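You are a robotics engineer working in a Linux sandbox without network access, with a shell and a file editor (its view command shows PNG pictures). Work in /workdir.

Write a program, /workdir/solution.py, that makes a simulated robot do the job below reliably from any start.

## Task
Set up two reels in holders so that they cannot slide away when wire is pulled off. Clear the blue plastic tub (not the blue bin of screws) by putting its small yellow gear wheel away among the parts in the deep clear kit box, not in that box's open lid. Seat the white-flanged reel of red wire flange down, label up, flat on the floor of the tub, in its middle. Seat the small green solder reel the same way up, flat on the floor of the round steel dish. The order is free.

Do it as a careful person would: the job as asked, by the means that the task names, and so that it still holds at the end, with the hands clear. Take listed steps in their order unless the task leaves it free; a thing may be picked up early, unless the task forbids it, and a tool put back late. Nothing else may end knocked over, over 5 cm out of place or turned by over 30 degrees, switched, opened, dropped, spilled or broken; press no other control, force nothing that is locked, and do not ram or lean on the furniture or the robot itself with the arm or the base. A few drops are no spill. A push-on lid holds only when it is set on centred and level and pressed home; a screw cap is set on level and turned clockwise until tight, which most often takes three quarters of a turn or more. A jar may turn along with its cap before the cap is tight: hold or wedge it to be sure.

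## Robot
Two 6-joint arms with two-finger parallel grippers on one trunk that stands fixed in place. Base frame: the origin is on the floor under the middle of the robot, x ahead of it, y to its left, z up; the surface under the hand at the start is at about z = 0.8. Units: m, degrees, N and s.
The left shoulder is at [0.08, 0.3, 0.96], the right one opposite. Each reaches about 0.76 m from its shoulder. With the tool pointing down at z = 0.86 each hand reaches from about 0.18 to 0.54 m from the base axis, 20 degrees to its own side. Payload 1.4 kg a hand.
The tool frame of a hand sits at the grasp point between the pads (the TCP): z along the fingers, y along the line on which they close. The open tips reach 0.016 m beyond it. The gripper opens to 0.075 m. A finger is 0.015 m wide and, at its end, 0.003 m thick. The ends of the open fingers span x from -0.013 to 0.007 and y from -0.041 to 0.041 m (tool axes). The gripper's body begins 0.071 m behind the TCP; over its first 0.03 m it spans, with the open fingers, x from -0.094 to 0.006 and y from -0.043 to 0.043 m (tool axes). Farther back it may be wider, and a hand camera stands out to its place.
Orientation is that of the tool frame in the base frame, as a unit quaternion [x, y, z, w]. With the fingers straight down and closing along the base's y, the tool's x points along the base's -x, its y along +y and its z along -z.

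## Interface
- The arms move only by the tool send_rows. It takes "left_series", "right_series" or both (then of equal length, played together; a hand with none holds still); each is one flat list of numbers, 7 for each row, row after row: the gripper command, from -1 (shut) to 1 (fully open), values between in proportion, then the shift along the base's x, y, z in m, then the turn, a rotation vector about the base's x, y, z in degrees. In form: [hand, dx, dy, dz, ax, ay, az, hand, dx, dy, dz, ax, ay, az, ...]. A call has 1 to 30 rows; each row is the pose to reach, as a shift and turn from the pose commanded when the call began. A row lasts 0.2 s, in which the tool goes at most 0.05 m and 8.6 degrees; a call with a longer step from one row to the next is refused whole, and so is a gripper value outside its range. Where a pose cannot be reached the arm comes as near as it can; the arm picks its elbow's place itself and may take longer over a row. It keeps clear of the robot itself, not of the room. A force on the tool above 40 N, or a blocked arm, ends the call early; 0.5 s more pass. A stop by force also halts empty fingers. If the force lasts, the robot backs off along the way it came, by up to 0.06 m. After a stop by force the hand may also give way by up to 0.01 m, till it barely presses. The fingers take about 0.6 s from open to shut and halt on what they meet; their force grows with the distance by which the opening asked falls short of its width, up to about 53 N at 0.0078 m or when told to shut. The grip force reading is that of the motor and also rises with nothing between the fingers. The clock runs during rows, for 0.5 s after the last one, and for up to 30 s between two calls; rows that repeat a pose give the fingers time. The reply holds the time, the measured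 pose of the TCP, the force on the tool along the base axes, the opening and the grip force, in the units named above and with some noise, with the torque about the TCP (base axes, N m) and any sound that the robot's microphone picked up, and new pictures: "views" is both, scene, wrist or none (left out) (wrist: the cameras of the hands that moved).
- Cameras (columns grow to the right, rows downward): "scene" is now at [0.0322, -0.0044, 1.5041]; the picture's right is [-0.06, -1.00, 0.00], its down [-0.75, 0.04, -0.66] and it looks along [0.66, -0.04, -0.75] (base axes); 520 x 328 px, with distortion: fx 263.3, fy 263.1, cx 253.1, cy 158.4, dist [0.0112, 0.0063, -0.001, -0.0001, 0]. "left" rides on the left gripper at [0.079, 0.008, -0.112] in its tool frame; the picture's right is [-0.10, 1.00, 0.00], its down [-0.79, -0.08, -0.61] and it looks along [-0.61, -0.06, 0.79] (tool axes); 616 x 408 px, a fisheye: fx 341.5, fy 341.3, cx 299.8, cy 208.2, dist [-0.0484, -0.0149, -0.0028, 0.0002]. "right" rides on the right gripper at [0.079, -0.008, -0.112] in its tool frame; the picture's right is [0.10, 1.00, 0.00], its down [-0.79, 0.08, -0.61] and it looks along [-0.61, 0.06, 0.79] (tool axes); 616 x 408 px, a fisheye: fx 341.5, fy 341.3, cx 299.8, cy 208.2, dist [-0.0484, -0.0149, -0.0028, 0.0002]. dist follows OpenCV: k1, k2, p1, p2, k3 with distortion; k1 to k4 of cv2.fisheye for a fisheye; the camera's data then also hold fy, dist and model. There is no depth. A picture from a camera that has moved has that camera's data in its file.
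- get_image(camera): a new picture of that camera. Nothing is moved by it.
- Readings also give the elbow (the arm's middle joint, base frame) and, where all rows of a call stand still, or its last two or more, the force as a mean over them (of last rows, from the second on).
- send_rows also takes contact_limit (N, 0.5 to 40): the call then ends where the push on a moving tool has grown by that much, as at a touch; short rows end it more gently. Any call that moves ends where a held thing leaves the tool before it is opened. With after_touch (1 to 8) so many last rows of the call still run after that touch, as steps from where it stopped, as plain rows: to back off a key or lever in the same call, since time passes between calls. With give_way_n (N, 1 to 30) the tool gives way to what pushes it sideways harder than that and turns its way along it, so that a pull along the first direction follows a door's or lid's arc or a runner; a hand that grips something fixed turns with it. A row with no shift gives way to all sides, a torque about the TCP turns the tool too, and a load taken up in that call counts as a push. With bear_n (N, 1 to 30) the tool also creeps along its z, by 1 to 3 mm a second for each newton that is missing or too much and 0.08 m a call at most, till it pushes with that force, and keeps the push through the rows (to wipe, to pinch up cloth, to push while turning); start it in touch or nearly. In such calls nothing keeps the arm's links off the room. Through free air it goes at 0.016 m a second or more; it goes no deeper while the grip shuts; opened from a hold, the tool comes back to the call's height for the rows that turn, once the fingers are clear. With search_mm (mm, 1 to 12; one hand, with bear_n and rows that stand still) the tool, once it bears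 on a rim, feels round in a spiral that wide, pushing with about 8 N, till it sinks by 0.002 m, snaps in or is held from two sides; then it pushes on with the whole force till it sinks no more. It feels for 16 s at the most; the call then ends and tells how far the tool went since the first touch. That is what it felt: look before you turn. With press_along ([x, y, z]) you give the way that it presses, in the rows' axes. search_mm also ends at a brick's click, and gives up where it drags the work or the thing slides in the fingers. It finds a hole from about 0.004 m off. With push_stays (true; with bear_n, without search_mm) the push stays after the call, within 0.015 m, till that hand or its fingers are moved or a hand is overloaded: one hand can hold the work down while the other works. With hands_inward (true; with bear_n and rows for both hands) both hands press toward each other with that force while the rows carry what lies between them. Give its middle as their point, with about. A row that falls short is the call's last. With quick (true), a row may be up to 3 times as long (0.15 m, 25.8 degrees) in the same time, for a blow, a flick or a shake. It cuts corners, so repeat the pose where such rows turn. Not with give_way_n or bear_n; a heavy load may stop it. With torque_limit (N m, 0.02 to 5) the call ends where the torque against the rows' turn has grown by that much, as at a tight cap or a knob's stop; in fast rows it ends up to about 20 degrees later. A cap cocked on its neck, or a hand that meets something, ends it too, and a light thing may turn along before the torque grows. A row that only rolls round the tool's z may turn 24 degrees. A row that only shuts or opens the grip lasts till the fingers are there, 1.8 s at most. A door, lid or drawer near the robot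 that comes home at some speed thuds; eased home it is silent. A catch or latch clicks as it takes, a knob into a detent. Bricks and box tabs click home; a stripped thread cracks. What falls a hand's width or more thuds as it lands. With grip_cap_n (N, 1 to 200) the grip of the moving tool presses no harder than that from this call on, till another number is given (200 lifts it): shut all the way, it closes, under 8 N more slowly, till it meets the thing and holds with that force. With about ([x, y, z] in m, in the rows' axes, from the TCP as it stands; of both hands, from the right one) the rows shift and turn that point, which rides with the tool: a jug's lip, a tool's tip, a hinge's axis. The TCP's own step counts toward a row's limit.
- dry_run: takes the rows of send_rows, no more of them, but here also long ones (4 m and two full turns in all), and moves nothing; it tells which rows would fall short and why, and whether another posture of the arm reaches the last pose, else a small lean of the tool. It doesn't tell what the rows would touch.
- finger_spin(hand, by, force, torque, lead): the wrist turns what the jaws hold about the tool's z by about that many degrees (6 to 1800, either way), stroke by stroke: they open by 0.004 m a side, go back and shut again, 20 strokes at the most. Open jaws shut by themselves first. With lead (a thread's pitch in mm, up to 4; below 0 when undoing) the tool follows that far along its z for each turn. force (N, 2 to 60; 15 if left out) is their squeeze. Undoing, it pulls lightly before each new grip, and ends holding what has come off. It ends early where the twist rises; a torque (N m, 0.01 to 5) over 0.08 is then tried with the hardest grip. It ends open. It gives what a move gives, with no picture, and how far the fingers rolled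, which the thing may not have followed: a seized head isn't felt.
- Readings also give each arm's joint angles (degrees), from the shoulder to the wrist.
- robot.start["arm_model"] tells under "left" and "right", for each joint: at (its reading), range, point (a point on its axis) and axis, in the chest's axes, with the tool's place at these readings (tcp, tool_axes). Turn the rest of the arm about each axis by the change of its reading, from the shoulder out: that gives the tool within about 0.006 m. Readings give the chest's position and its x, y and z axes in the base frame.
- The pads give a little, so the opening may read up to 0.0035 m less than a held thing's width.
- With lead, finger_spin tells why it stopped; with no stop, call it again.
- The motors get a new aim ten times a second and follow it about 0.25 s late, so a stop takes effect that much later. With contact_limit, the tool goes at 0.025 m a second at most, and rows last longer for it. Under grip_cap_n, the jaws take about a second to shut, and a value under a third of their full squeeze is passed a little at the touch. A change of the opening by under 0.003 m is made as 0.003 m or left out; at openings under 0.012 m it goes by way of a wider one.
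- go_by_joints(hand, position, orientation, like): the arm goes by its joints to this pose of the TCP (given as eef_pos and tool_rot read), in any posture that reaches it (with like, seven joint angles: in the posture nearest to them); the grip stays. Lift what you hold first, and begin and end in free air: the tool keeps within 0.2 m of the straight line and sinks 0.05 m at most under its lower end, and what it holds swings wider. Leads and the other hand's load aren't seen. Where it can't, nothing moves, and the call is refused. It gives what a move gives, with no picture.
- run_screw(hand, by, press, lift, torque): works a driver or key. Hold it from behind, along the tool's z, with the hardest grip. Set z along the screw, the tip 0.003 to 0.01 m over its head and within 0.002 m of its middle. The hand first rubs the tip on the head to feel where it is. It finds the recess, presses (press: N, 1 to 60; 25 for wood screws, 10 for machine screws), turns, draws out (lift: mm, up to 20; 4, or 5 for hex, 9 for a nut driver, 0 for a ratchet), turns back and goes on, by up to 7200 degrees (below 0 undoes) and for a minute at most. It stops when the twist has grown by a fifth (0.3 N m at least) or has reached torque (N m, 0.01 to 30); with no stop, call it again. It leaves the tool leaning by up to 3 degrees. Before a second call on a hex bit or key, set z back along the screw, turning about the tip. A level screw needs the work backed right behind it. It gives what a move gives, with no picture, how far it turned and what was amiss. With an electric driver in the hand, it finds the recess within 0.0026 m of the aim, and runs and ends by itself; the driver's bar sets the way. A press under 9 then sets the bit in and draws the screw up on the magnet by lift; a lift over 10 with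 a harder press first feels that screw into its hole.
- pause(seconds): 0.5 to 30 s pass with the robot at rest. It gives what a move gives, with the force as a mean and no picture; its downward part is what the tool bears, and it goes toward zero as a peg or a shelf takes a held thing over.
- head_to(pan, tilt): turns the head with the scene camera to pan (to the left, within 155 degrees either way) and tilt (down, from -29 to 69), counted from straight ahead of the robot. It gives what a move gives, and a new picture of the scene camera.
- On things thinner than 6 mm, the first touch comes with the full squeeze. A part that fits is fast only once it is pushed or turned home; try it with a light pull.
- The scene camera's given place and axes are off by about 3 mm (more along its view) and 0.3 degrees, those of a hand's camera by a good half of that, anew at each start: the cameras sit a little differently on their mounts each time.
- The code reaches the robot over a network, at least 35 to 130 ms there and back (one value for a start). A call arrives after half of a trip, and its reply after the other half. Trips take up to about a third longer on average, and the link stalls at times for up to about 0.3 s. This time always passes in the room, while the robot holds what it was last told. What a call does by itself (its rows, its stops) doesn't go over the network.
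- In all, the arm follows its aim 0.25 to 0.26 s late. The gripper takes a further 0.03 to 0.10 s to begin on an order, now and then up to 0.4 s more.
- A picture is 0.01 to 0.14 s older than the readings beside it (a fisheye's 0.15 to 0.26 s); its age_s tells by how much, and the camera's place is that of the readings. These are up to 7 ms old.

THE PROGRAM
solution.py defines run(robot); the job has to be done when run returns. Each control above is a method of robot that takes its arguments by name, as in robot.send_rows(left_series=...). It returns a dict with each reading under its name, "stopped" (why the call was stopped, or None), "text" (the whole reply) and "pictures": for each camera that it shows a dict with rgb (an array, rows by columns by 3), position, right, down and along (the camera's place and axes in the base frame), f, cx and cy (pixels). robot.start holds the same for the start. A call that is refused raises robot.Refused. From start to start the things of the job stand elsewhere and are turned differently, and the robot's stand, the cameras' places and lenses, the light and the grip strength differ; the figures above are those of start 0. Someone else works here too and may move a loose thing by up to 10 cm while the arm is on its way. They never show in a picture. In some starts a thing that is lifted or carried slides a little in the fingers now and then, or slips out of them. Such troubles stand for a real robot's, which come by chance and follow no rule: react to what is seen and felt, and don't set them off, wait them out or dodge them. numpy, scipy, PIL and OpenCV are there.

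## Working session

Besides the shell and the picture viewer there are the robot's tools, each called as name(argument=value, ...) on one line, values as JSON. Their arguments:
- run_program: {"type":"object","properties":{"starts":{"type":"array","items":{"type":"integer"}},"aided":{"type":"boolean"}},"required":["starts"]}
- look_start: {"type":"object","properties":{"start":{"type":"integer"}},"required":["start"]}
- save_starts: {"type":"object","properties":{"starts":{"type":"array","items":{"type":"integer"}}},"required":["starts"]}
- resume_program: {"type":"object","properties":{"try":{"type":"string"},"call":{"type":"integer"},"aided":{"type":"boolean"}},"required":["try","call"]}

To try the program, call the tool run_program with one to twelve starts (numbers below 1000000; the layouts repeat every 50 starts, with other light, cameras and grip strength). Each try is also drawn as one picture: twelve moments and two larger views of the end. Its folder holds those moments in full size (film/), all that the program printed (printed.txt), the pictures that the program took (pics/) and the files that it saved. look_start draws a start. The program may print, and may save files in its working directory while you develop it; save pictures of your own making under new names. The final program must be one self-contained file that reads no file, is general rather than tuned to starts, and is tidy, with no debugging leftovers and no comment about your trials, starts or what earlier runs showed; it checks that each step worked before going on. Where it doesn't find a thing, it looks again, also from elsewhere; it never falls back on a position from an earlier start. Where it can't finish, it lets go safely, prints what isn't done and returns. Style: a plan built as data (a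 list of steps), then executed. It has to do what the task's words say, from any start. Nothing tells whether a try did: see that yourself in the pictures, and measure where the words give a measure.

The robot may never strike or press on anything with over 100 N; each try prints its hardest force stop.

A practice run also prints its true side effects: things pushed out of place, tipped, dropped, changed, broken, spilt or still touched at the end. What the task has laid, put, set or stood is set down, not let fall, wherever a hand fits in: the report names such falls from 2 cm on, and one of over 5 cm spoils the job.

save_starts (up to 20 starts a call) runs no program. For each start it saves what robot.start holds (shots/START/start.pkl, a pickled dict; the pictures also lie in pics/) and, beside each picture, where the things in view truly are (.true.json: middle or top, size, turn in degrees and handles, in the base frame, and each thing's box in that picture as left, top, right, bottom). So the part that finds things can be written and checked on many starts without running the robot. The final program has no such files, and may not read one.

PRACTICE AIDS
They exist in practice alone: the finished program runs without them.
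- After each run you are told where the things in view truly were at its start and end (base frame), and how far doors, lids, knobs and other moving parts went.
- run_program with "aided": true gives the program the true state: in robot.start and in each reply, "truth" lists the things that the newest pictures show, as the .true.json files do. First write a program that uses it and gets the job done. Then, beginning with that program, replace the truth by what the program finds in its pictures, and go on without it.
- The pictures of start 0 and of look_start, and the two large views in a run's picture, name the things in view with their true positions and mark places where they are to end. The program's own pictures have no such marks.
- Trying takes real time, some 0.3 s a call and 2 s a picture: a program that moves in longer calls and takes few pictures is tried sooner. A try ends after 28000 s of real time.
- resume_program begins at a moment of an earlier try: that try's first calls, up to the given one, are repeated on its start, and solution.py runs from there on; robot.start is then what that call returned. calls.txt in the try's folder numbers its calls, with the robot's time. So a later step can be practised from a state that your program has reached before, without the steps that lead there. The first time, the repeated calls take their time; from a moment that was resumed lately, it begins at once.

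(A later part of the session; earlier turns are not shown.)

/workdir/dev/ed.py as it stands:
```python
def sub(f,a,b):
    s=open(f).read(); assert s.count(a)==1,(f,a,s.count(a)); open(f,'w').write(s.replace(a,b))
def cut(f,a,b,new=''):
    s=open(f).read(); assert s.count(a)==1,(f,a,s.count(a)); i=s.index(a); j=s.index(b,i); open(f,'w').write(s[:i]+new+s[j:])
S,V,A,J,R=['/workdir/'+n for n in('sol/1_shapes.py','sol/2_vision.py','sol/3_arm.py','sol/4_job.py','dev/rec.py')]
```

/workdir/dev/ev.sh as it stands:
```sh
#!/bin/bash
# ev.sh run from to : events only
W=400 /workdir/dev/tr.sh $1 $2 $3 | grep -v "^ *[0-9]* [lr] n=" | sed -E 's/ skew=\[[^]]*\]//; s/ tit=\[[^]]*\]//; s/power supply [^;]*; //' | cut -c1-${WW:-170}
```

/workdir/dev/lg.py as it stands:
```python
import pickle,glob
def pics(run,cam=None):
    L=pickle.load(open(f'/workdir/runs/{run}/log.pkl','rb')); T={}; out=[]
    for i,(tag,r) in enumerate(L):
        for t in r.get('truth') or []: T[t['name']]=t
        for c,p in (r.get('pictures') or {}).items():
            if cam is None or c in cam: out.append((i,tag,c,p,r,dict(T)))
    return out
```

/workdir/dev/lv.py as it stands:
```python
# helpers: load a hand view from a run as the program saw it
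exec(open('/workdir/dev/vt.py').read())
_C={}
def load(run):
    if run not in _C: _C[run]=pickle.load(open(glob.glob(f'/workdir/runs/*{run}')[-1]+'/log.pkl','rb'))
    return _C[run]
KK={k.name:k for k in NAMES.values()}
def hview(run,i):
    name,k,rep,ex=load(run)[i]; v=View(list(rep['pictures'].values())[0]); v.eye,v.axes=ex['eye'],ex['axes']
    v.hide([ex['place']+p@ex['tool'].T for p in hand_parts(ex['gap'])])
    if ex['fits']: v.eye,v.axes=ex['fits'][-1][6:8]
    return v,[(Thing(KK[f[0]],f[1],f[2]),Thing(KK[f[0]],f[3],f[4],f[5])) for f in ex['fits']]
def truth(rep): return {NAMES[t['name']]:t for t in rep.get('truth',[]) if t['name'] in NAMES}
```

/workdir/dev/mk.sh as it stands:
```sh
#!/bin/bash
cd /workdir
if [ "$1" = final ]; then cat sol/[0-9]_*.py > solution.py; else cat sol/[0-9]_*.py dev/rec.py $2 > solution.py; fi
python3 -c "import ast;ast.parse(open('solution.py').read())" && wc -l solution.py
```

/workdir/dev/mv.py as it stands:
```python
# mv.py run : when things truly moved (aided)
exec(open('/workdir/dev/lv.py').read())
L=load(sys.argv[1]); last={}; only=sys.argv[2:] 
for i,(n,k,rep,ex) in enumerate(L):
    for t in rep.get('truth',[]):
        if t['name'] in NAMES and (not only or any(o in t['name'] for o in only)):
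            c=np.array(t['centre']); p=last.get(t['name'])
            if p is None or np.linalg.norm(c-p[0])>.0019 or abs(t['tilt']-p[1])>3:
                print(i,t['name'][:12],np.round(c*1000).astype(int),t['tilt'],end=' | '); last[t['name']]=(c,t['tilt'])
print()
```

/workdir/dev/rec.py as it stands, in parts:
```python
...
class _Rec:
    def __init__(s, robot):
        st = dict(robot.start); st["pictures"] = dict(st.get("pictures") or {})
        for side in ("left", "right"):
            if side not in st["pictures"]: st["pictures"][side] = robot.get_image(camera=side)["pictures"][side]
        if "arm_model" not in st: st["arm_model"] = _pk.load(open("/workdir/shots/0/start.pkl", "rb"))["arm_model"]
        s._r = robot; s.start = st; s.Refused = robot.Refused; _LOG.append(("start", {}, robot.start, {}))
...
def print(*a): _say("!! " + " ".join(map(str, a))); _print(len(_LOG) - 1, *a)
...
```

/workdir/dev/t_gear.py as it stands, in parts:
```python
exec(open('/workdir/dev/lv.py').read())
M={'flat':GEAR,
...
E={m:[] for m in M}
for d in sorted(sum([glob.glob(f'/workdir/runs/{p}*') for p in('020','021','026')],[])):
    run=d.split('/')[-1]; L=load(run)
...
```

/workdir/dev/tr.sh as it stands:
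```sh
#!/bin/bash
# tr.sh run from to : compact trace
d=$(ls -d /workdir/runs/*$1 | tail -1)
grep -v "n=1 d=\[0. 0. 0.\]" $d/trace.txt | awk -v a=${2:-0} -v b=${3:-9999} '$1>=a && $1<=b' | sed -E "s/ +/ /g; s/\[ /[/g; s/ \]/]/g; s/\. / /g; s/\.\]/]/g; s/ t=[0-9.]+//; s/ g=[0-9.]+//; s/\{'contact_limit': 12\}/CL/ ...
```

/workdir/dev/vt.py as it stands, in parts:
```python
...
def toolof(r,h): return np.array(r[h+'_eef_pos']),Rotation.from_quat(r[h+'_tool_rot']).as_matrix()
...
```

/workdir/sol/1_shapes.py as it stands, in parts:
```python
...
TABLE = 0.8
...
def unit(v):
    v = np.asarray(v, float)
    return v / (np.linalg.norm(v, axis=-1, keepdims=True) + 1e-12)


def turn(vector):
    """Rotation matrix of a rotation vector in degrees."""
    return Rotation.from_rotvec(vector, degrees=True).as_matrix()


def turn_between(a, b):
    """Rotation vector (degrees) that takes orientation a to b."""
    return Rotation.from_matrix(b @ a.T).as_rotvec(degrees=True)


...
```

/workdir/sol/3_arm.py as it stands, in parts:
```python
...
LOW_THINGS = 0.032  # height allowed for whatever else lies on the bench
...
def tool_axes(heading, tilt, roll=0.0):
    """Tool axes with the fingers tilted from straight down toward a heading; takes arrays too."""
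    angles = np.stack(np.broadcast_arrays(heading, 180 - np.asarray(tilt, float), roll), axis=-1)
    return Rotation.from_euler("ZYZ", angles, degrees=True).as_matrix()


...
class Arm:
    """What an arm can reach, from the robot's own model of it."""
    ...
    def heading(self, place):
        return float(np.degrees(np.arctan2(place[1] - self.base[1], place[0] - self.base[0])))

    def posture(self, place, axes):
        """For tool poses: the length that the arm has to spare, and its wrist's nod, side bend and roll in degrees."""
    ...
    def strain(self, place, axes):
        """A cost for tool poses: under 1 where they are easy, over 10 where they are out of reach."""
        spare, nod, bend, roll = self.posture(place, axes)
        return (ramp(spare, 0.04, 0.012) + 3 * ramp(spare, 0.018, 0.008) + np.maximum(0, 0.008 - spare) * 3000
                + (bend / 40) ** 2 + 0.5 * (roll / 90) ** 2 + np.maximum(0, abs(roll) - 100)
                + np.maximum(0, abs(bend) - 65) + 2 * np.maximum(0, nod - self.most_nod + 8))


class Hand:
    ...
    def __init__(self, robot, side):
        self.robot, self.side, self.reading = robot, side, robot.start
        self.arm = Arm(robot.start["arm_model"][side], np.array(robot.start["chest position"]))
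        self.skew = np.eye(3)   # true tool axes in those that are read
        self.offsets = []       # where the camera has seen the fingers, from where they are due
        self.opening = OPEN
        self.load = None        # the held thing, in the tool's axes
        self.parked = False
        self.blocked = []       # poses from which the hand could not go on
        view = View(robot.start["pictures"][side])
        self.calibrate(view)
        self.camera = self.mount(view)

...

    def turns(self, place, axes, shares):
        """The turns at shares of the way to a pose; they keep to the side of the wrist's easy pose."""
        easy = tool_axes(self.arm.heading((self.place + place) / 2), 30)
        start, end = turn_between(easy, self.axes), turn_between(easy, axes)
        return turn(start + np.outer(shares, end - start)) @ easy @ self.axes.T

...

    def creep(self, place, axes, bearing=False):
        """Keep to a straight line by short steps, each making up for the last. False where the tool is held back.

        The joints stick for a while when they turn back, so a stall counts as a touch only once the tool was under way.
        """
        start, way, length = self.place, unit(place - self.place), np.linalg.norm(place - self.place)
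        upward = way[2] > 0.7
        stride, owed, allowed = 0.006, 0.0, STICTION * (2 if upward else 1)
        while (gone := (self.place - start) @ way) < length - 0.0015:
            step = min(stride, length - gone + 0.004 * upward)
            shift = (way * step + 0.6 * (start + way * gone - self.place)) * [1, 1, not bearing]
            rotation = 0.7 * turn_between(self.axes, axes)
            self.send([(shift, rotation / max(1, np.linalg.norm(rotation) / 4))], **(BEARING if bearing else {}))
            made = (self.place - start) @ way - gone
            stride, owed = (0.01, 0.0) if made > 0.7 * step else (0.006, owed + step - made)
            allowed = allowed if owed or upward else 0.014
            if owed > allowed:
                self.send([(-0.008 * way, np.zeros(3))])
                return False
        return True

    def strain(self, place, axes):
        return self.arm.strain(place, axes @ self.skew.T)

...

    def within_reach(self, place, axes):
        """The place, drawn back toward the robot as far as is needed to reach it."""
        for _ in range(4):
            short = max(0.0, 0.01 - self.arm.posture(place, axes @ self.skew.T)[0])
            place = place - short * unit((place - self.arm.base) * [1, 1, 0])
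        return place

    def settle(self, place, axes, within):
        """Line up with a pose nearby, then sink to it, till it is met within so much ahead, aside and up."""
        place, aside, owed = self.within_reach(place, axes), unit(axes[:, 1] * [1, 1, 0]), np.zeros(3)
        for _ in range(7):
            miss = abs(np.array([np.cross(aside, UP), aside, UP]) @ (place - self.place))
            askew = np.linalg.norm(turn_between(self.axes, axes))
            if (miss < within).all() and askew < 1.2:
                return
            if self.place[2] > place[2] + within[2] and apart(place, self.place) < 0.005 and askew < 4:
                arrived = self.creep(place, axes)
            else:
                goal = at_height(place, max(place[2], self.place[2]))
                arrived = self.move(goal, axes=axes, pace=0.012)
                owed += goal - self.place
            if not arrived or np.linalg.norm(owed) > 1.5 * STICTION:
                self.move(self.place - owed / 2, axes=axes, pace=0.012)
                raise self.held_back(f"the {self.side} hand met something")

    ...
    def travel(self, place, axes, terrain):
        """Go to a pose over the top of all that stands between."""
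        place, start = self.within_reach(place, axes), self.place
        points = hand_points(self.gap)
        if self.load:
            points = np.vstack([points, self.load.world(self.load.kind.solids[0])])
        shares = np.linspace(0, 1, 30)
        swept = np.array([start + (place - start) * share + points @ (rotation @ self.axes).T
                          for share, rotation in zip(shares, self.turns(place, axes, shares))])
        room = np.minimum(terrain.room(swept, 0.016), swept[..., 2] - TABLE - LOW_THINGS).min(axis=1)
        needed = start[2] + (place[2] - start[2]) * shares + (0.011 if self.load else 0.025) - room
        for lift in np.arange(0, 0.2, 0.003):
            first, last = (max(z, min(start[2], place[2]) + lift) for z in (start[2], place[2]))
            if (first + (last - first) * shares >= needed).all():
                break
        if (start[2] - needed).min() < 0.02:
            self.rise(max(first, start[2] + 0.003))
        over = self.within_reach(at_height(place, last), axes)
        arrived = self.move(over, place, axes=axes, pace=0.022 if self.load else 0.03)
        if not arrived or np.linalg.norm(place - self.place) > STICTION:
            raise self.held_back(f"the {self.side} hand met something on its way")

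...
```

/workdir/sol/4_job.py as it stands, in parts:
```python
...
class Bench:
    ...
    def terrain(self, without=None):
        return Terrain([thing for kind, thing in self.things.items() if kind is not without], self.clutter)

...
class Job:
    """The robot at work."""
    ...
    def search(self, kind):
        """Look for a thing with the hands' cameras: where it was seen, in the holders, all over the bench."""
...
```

```bash
cd /workdir; WW=120 dev/ev.sh 033_start63 38 150 | grep -v "SURVEY\|peek\|search" | head -40; W=170 dev/tr.sh 033_start63 99 103;  python3 dev/mv.py 033_start63 gear tub| fold -w 200; W=170 dev/tr.sh 032_start50 200 204
```

```text
 38 !! gear wheel in the kit box, try 1: dropped
 49 == approach
 49 best_grasp left cost=13.3 head=-7 tilt=45 roll=-0
 49 best_grasp right cost=15.2 head=10 tilt=35 roll=-0
 54 strayed True s=0.95/0.93 at=[611.7 -39.7 800] moved=[0 0 0]
 54 best_grasp left cost=13.4 head=-7 tilt=45 roll=-0
 54 == straddle
 63 strayed True s=0.95/0.93 at=[611.7 -39.7 800] moved=[0 0 0]
 73 strayed True s=0.95/0.93 at=[611.7 -39.7 800] moved=[0 0 0]
 74 == pick
 76 !! gear wheel in the kit box, try 2: the fingers missed the gear wheel
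101 == approach
101 best_grasp left cost=36.9 head=-11 tilt=45 roll=0
101 best_grasp right cost=20.1 head=5 tilt=35 roll=0
103 !! gear wheel in the kit box, try 3: the right hand met something on its way
115 == approach
115 best_grasp left cost=36.3 head=-11 tilt=45 roll=0
115 best_grasp right cost=19.8 head=15 tilt=40 roll=0
119 strayed True s=0.95/0.90 at=[624.4 -46.4 802.9] moved=[-2.8 -5.7 2.5]
119 best_grasp right cost=8.8 head=19 tilt=40 roll=0
119 == straddle
127 strayed True s=0.97/0.87 at=[621 -47.3 804.2] moved=[-3.4 -0.9 1.3]
132 strayed True s=0.95/0.93 at=[620.5 -45.7 804] moved=[-0.6 1.6 -0.2]
133 == pick
142 held s=0.52 top=[-2 6.3 11.9] up=[-41.6 -2 -39.4] foot=[617.4 -43.6 814.1] lean=6.5
142 best_release right cost=6.0 head=-9 tilt=65 roll=0
147 !! gear wheel in the kit box, try 4: the gear wheel slipped out of the fingers
 99 r n=12 d=[53.3 62 -15.8] w=[-10.6 1.1 23.5] err=[3.2 0.9 3.6] at=[579.4 -49.1 926.4] F=[-7.1 -4.5 -1.1] gap=75.0 
101 == approach
101 best_grasp left cost=36.9 head=-11 tilt=45 roll=0
101 best_grasp right cost=20.1 head=5 tilt=35 roll=0
102 r n=30 d=[27.2 6.3 -47.4] w=[70.7 -7.5 -103.9] err=[-23 -2.7 32.9] at=[583.7 -45.4 911.9] F=[-6.5 -4.9 -0.7] gap=38.1 ['right hand out of reach, approached as far as 
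103 r n=6 d=[1.4 0.3 -2.5] w=[3.5 -0.5 -5.5] err=[-1.5 -1 1.5] at=[583.6 -46.1 910.9] F=[-1.3 -0.2 0.8] gap=38.1 
103 !! gear wheel in the kit box, try 3: the right hand met something on its way
0 gear wheel [530 -30 809] 0 | 0 plastic cell [530 -30 818] 0 | 22 gear wheel [533 -29 809] 0 | 22 plastic cell [533 -29 818] 0 | 23 gear wheel [533 -27 809] 1 | 23 plastic cell [533 -22 818] 0 | 26 g
ear wheel [530 -29 809] 1 | 26 plastic cell [531 -23 818] 0 | 27 gear wheel [528 -30 812] 1 | 29 gear wheel [532 -27 818] 1 | 32 gear wheel [532 -27 823] 1 | 33 gear wheel [532 -27 832] 1 | 34 gear wh
eel [533 -26 843] 1 | 35 gear wheel [533 -27 849] 1 | 36 gear wheel [598 -49 882] 13 | 37 gear wheel [608 -45 805] 0 | 71 plastic cell [528 -21 818] 0 | 75 gear wheel [623 -46 805] 0 | 75 plastic cell
 [522 -15 818] 0 | 76 plastic cell [518 -18 818] 0 | 80 plastic cell [514 -14 818] 0 | 134 gear wheel [625 -48 805] 0 | 138 gear wheel [621 -50 805] 1 | 140 gear wheel [622 -50 809] 3 | 141 gear wheel
 [622 -50 811] 3 | 143 gear wheel [622 -50 816] 3 | 144 gear wheel [621 -50 824] 3 | 145 gear wheel [622 -50 833] 3 | 146 gear wheel [623 -50 845] 3 | 147 gear wheel [616 -32 805] 0 | 182 plastic cell
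 [516 -15 818] 0 | 183 gear wheel [625 -38 805] 0 | 
200 r n=28 d=[8.6 16 0.6] w=[18.9 13.8 -94.9] err=[-12.8 -18.9 -7.2] at=[531 -105.4 916.6] F=[5 2.6 -0.2] gap=74.6 ['right hand out of reach, approached as far as the arm
202 == approach
202 best_grasp left cost=13.6 head=-6 tilt=41 roll=1
202 best_grasp right cost=10.7 head=-17 tilt=20 roll=3
203 r n=30 d=[6.1 41.4 -36.4] w=[44.4 -20.2 -108.7] err=[-4.1 -38.3 38] at=[533.1 -102.3 918.1] F=[-3.8 -2.4 -2.2] gap=37.7 ['right hand out of reach, approached as far a
204 r n=5 d=[0.1 0.9 -3.8] w=[0.8 -0.3 -2.3] err=[3.4 2.5 4.3] at=[536.6 -98.9 918.6] F=[-2.9 -1.9 -2.5] gap=37.7 
204 !! gear wheel in the kit box, try 5: the right hand met something on its way
```

```bash
cd /workdir && cat > dev/reach.py <<'E'
exec(open('/workdir/dev/lv.py').read())
for p in sys.argv[1:]:
  for d in sorted(glob.glob(f'/workdir/runs/{p}*')):
    try: L=load(d.split('/')[-1])
    except Exception: continue
    for i,(n,k,r,e) in enumerate(L):
        for key in r:
            if 'out of reach' in key:
                s=key.split()[0]; arm=Arm(L[0][2]['arm_model'][s],np.array(L[0][2]['chest position'])) if 'arm_model' in L[0][2] else None
                p0,A0=toolof(L[i-1][2],s); rows=np.reshape(k[s+'_series'],(-1,7)); import re; m=int(re.search(r'row (\d+)',r[key])[1])
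                P=[arm.posture(p0+w[1:4],turn(w[4:])@A0) for w in(rows[0],rows[m-1],rows[-1])]
                print(d.split('/')[-1],i,len(rows),re.sub(r'\(1 is at the shoulder\)|row \d+: ','',r[key])[:75],*[np.array([q[0]*1000,*q[1:]]).round() for q in P],round(arm.most_nod))
E
python3 dev/reach.py 020 021 023 025 026 031 032 033 | cut -c1-210
```

```text
020_start21 52 3 row 1 (the arm can't take that pose from this posture; short by 0.0 m and 4 [41. 12.  1.  0.] [41. 12.  1.  0.] [41. 12.  1.  0.] 102
023_start19 133 29 row 8 (joint 4 at its end ; short by 0.002 m and 3.0 degrees) [ 82.  94. -38. -56.] [ 50. 103. -34. -32.] [ 63.  93. -18.  53.] 102
023_start19 139 1 row 1 (joint 4 at its end ; short by 0.007 m and 0.0 degrees) [ 54. 103. -35. -34.] [ 54. 103. -35. -34.] [ 54. 103. -35. -34.] 102
025_start21 53 3 row 1 (the arm can't take that pose from this posture; short by 0.0 m and 4 [ 39.  13.   2. -14.] [ 39.  13.   2. -14.] [ 39.  13.   2. -14.] 102
025_start26 57 3 row 1 (the arm can't take that pose from this posture; short by 0.0 m and 3 [54. 22. -0.  0.] [54. 22. -0.  0.] [54. 22. -0.  0.] 102
025_start26 130 25 row 21 (joint 4 at its end ; short by 0.009 m and 3.0 degrees) [154.  86.  -0.  -9.] [ 20. 104. -23. -54.] [ 21. 101. -23. -55.] 102
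025_start26 261 30 row 6 (joint 4 at its end ; short by 0.001 m and 4.0 degrees) [ 28.  99. -27. -68.] [ 18. 102. -26. -55.] [ 48.  88. -21.  72.] 102
025_start26 303 30 row 8 (joint 4 at its end ; short by 0.004 m and 7.0 degrees) [ 48.  89. -30. -69.] [ 15. 107. -26. -46.] [127.  80.  16.  62.] 102
025_start26 306 1 row 1 (joint 4 at its end ; short by 0.006 m and 0.0 degrees) [ 22. 101. -27. -49.] [ 22. 101. -27. -49.] [ 22. 101. -27. -49.] 102
025_start26 398 30 row 8 (joint 4 at its end ; short by 0.003 m and 6.0 degrees) [ 46.  89. -28. -69.] [ 16. 106. -25. -47.] [130.  80.  14.  65.] 102
025_start26 399 6 row 4 (joint 4 at its end ; short by 0.003 m and 2.0 degrees) [ 22. 102. -26. -50.] [ 18. 104. -26. -46.] [ 22. 101. -26. -46.] 102
025_start26 401 1 row 1 (joint 4 at its end ; short by 0.007 m and 0.0 degrees) [ 24. 101. -26. -49.] [ 24. 101. -26. -49.] [ 24. 101. -26. -49.] 102
025_start26 403 1 row 1 (joint 4 at its end ; short by 0.007 m and 0.0 degrees) [ 25. 101. -26. -49.] [ 25. 101. -26. -49.] [ 25. 101. -26. -49.] 102
026_start35 53 3 row 1 (the arm can't take that pose from this posture; short by 0.0 m and 4 [ 40.  19.  -1. -14.] [ 40.  19.  -1. -14.] [ 40.  19.  -1. -14.] 102
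031_start52 189 1 row 1 (the arm can't take that pose from this posture; short by 0.0 m and 0 [ -3.  83.  22. -47.] [ -3.  83.  22. -47.] [ -3.  83.  22. -47.] 102Traceback (most recent call last):
  File "/workdir/dev/reach.py", line 10, in <module>
    p0,A0=toolof(L[i-1][2],s); rows=np.reshape(k[s+'_series'],(-1,7)); import re; m=int(re.search(r'row (\d+)',r[key])[1])
          ~~~~~~^^^^^^^^^^^^^
  File "<string>", line 28, in toolof
KeyError: 'right_eef_pos'
```

```bash
cd /workdir && sed -i "s/p0,A0=toolof(L\[i-1\]\[2\],s)/p0,A0=toolof(next(x[2] for x in L[i-1::-1] if s+'_eef_pos' in x[2]),s)/" dev/reach.py && python3 dev/reach.py 031 032 033 | cut -c1-170
```

```text
031_start52 189 1 row 1 (the arm can't take that pose from this posture; short by 0.0 m and 0 [ -3.  83.  22. -47.] [ -3.  83.  22. -47.] [ -3.  83.  22. -47.] 102
032_start50 199 30 row 16 (joint 4 at its end ; short by 0.003 m and 5.0 degrees) [ 56.  76. -26. -99.] [ -6. 109. -17. -62.] [-56. 110.   1.   3.] 102
032_start50 200 28 row 1 (joint 4 at its end ; short by 0.002 m and 5.0 degrees) [ -8. 106. -18. -61.] [ -8. 106. -18. -61.] [-95. 116.   9.  14.] 102
032_start50 203 30 row 6 (joint 4 at its end ; short by 0.003 m and 3.0 degrees) [  4.  99. -19. -66.] [ -2. 105. -17. -58.] [ 29.  70. -11.  42.] 102
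032_start83 53 30 row 18 (joint 4 at its end ; short by 0.003 m and 6.0 degrees) [ 65.  89. -15. -64.] [ 19. 104.  -5. -15.] [ 24. 103.   9.  39.] 102
032_start83 54 15 row 2 (joint 4 at its end ; short by 0.003 m and 6.0 degrees) [ 19. 102.  -5. -16.] [ 15. 105.  -4. -13.] [ -1. 122.   3.   9.] 102
033_start52 54 30 row 15 (joint 4 at its end ; short by 0.002 m and 4.0 degrees) [37. 82. 17. 90.] [ -4. 108.  13.  57.] [-44. 111.  -2. -13.] 102
033_start52 55 27 row 1 (joint 4 at its end ; short by 0.001 m and 5.0 degrees) [ -7. 102.  13.  56.] [ -7. 102.  13.  56.] [-83. 114.  -6. -17.] 102
033_start52 66 30 row 10 (joint 4 at its end ; short by 0.009 m and 5.0 degrees) [48. 91. 21. 73.] [ 30. 103.  15.  43.] [ 90.  94. -16. -49.] 102
033_start63 102 30 row 12 (the arm can't take that pose from this posture; short by 0.002 m an [  17.   75.  -21. -101.] [ -5.  88. -16. -69.] [ 10.  61. -12.  13.] 102
```

```bash
cd /workdir && cat > /tmp/e.py <<'E'
exec(open('/workdir/dev/ed.py').read())
cut(A,'    def turns(self','    def creep(self','''    def axes_on_way(self, place, axes, shares):
        """The tool's axes at shares of the way to a pose; they keep to the side of the wrist's easy pose."""
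        easy = tool_axes(self.arm.heading((self.place + place) / 2), 30)
        start, end = turn_between(easy, self.axes), turn_between(easy, axes)
        return turn(start + np.outer(shares, end - start)) @ easy

    def move(self, *places, axes, pace):
        """Go smoothly through the places, turning to the axes on the way to the first. True if nothing stopped it."""
        points = np.array([self.place, *places])
        some = self.axes_on_way(places[0], axes, np.linspace(0, 1, 9))
        sweep = sum(np.linalg.norm(turn_between(a, b)) for a, b in zip(some, some[1:]))
        counts = np.ceil(np.linalg.norm(np.diff(points, axis=0), axis=1) / pace).astype(int) + 1
        counts[0] = max(counts[0], np.ceil(sweep / 3.8))
        legs = np.concatenate([leg + np.sin(np.arange(1, count + 1) / count * np.pi / 2) ** 2
                               for leg, count in enumerate(counts)])
        axes = self.axes_on_way(places[0], axes, np.minimum(legs, 1))
        places = self.within_reach(np.transpose([np.interp(legs, range(len(points)), xs) for xs in points.T]), axes)
        start, start_axes = self.place, self.axes
        for rows in (slice(first, first + 30) for first in range(0, len(legs), 30)):
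            if not self.send(list(zip(places[rows] - start, turn_between(start_axes, axes[rows])))):
                return False
            start, start_axes = places[rows][-1], axes[rows][-1]
        return True

''')
cut(A,'    def within_reach(self','    def settle(self','''    def within_reach(self, place, axes):
        """The place, drawn back toward the robot as far as is needed to reach it; takes arrays too."""
        for _ in range(8):
            spare, nod, _, _ = self.arm.posture(place, axes @ self.skew.T)
            short = np.maximum(0, np.maximum(0.01 - spare, 0.002 * (nod - self.arm.most_nod + 3)))
            place = place - short[..., None] * unit((place - self.arm.base) * [1, 1, 0])
        return place

''')
sub(A,'''        swept = np.array([start + (place - start) * share + points @ (rotation @ self.axes).T
                          for share, rotation in zip(shares, self.turns(place, axes, shares))])
        room = np.minimum(terrain.room(swept, 0.016), swept[..., 2] - TABLE - LOW_THINGS).min(axis=1)
''','''        on_way = self.axes_on_way(place, axes, shares)
        swept = self.within_reach(np.linspace(start, place, 30), on_way)[:, None] + points @ on_way.transpose(0, 2, 1)
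        room = np.minimum(terrain.room(swept, 0.016), swept[..., 2] - TABLE - LOW_THINGS).min(axis=1)
''')
E
python3 /tmp/e.py && dev/mk.sh dev && cat > dev/t_move.py <<'E'
# random pose-to-pose moves: largest row steps and feasibility of all rows
exec(open('/workdir/dev/vt.py').read())
class R:
    class Refused(Exception): pass
r=R(); r.start=pickle.load(open('/workdir/shots/2/start.pkl','rb')); j=Job(r); h=j.hands[1]; rng=np.random.default_rng(0)
def pose():
    while True:
        p=np.array([rng.uniform(.25,.7),rng.uniform(-.45,.2),rng.uniform(.85,1.02)]); A=tool_axes(rng.uniform(-180,180),rng.uniform(0,60),rng.uniform(-180,180))
        if h.strain(p,A)<6: return p,A
out=[]
for _ in range(600):
    (p,A),(q,B)=pose(),pose(); h.reading=dict(r.start); h.reading['right_eef_pos']=p; h.reading['right_tool_rot']=Rotation.from_matrix(A).as_quat()
    P=[(p,A)]; big=[0]
    def send(poses,**o):
        p0,A0=P[-1]; big[0]=max(big[0],np.linalg.norm(np.diff([np.zeros(3)]+[w for s,w in poses],axis=0),axis=1).max())
        P.extend((p0+s,turn(w)@A0) for s,w in poses); return True
    h.send=send; h.move(q,axes=B,pace=.03)
    X=np.array([a for a,b in P]); Y=np.array([b for a,b in P]); sp,nod,bend,roll=h.arm.posture(X,Y)
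    out.append([np.linalg.norm(np.diff(X,axis=0),axis=1).max()*1000,big[0],-sp.min()*1000,nod.max(),abs(bend).max(),abs(roll).max(),np.linalg.norm(X[-1]-q)*1000,np.linalg.norm(turn_between(Y[-1],B)),len(P)])
print(np.percentile(out,[50,90,99,100],axis=0))
E
python3 dev/t_move.py
```

```text
1688 solution.py
[[ 16.3   5.8 -82.4  79.8  28.3  74.4   0.    0.   24. ]
 [ 39.6   5.9 -21.2  93.4  49.6  99.9   0.    0.   47. ]
 [ 43.5   6.  -10.   98.9  57.3 104.5   0.    0.   61. ]
 [ 44.6   6.   -7.4 100.8  59.3 170.1   2.5   0.   75. ]]
```

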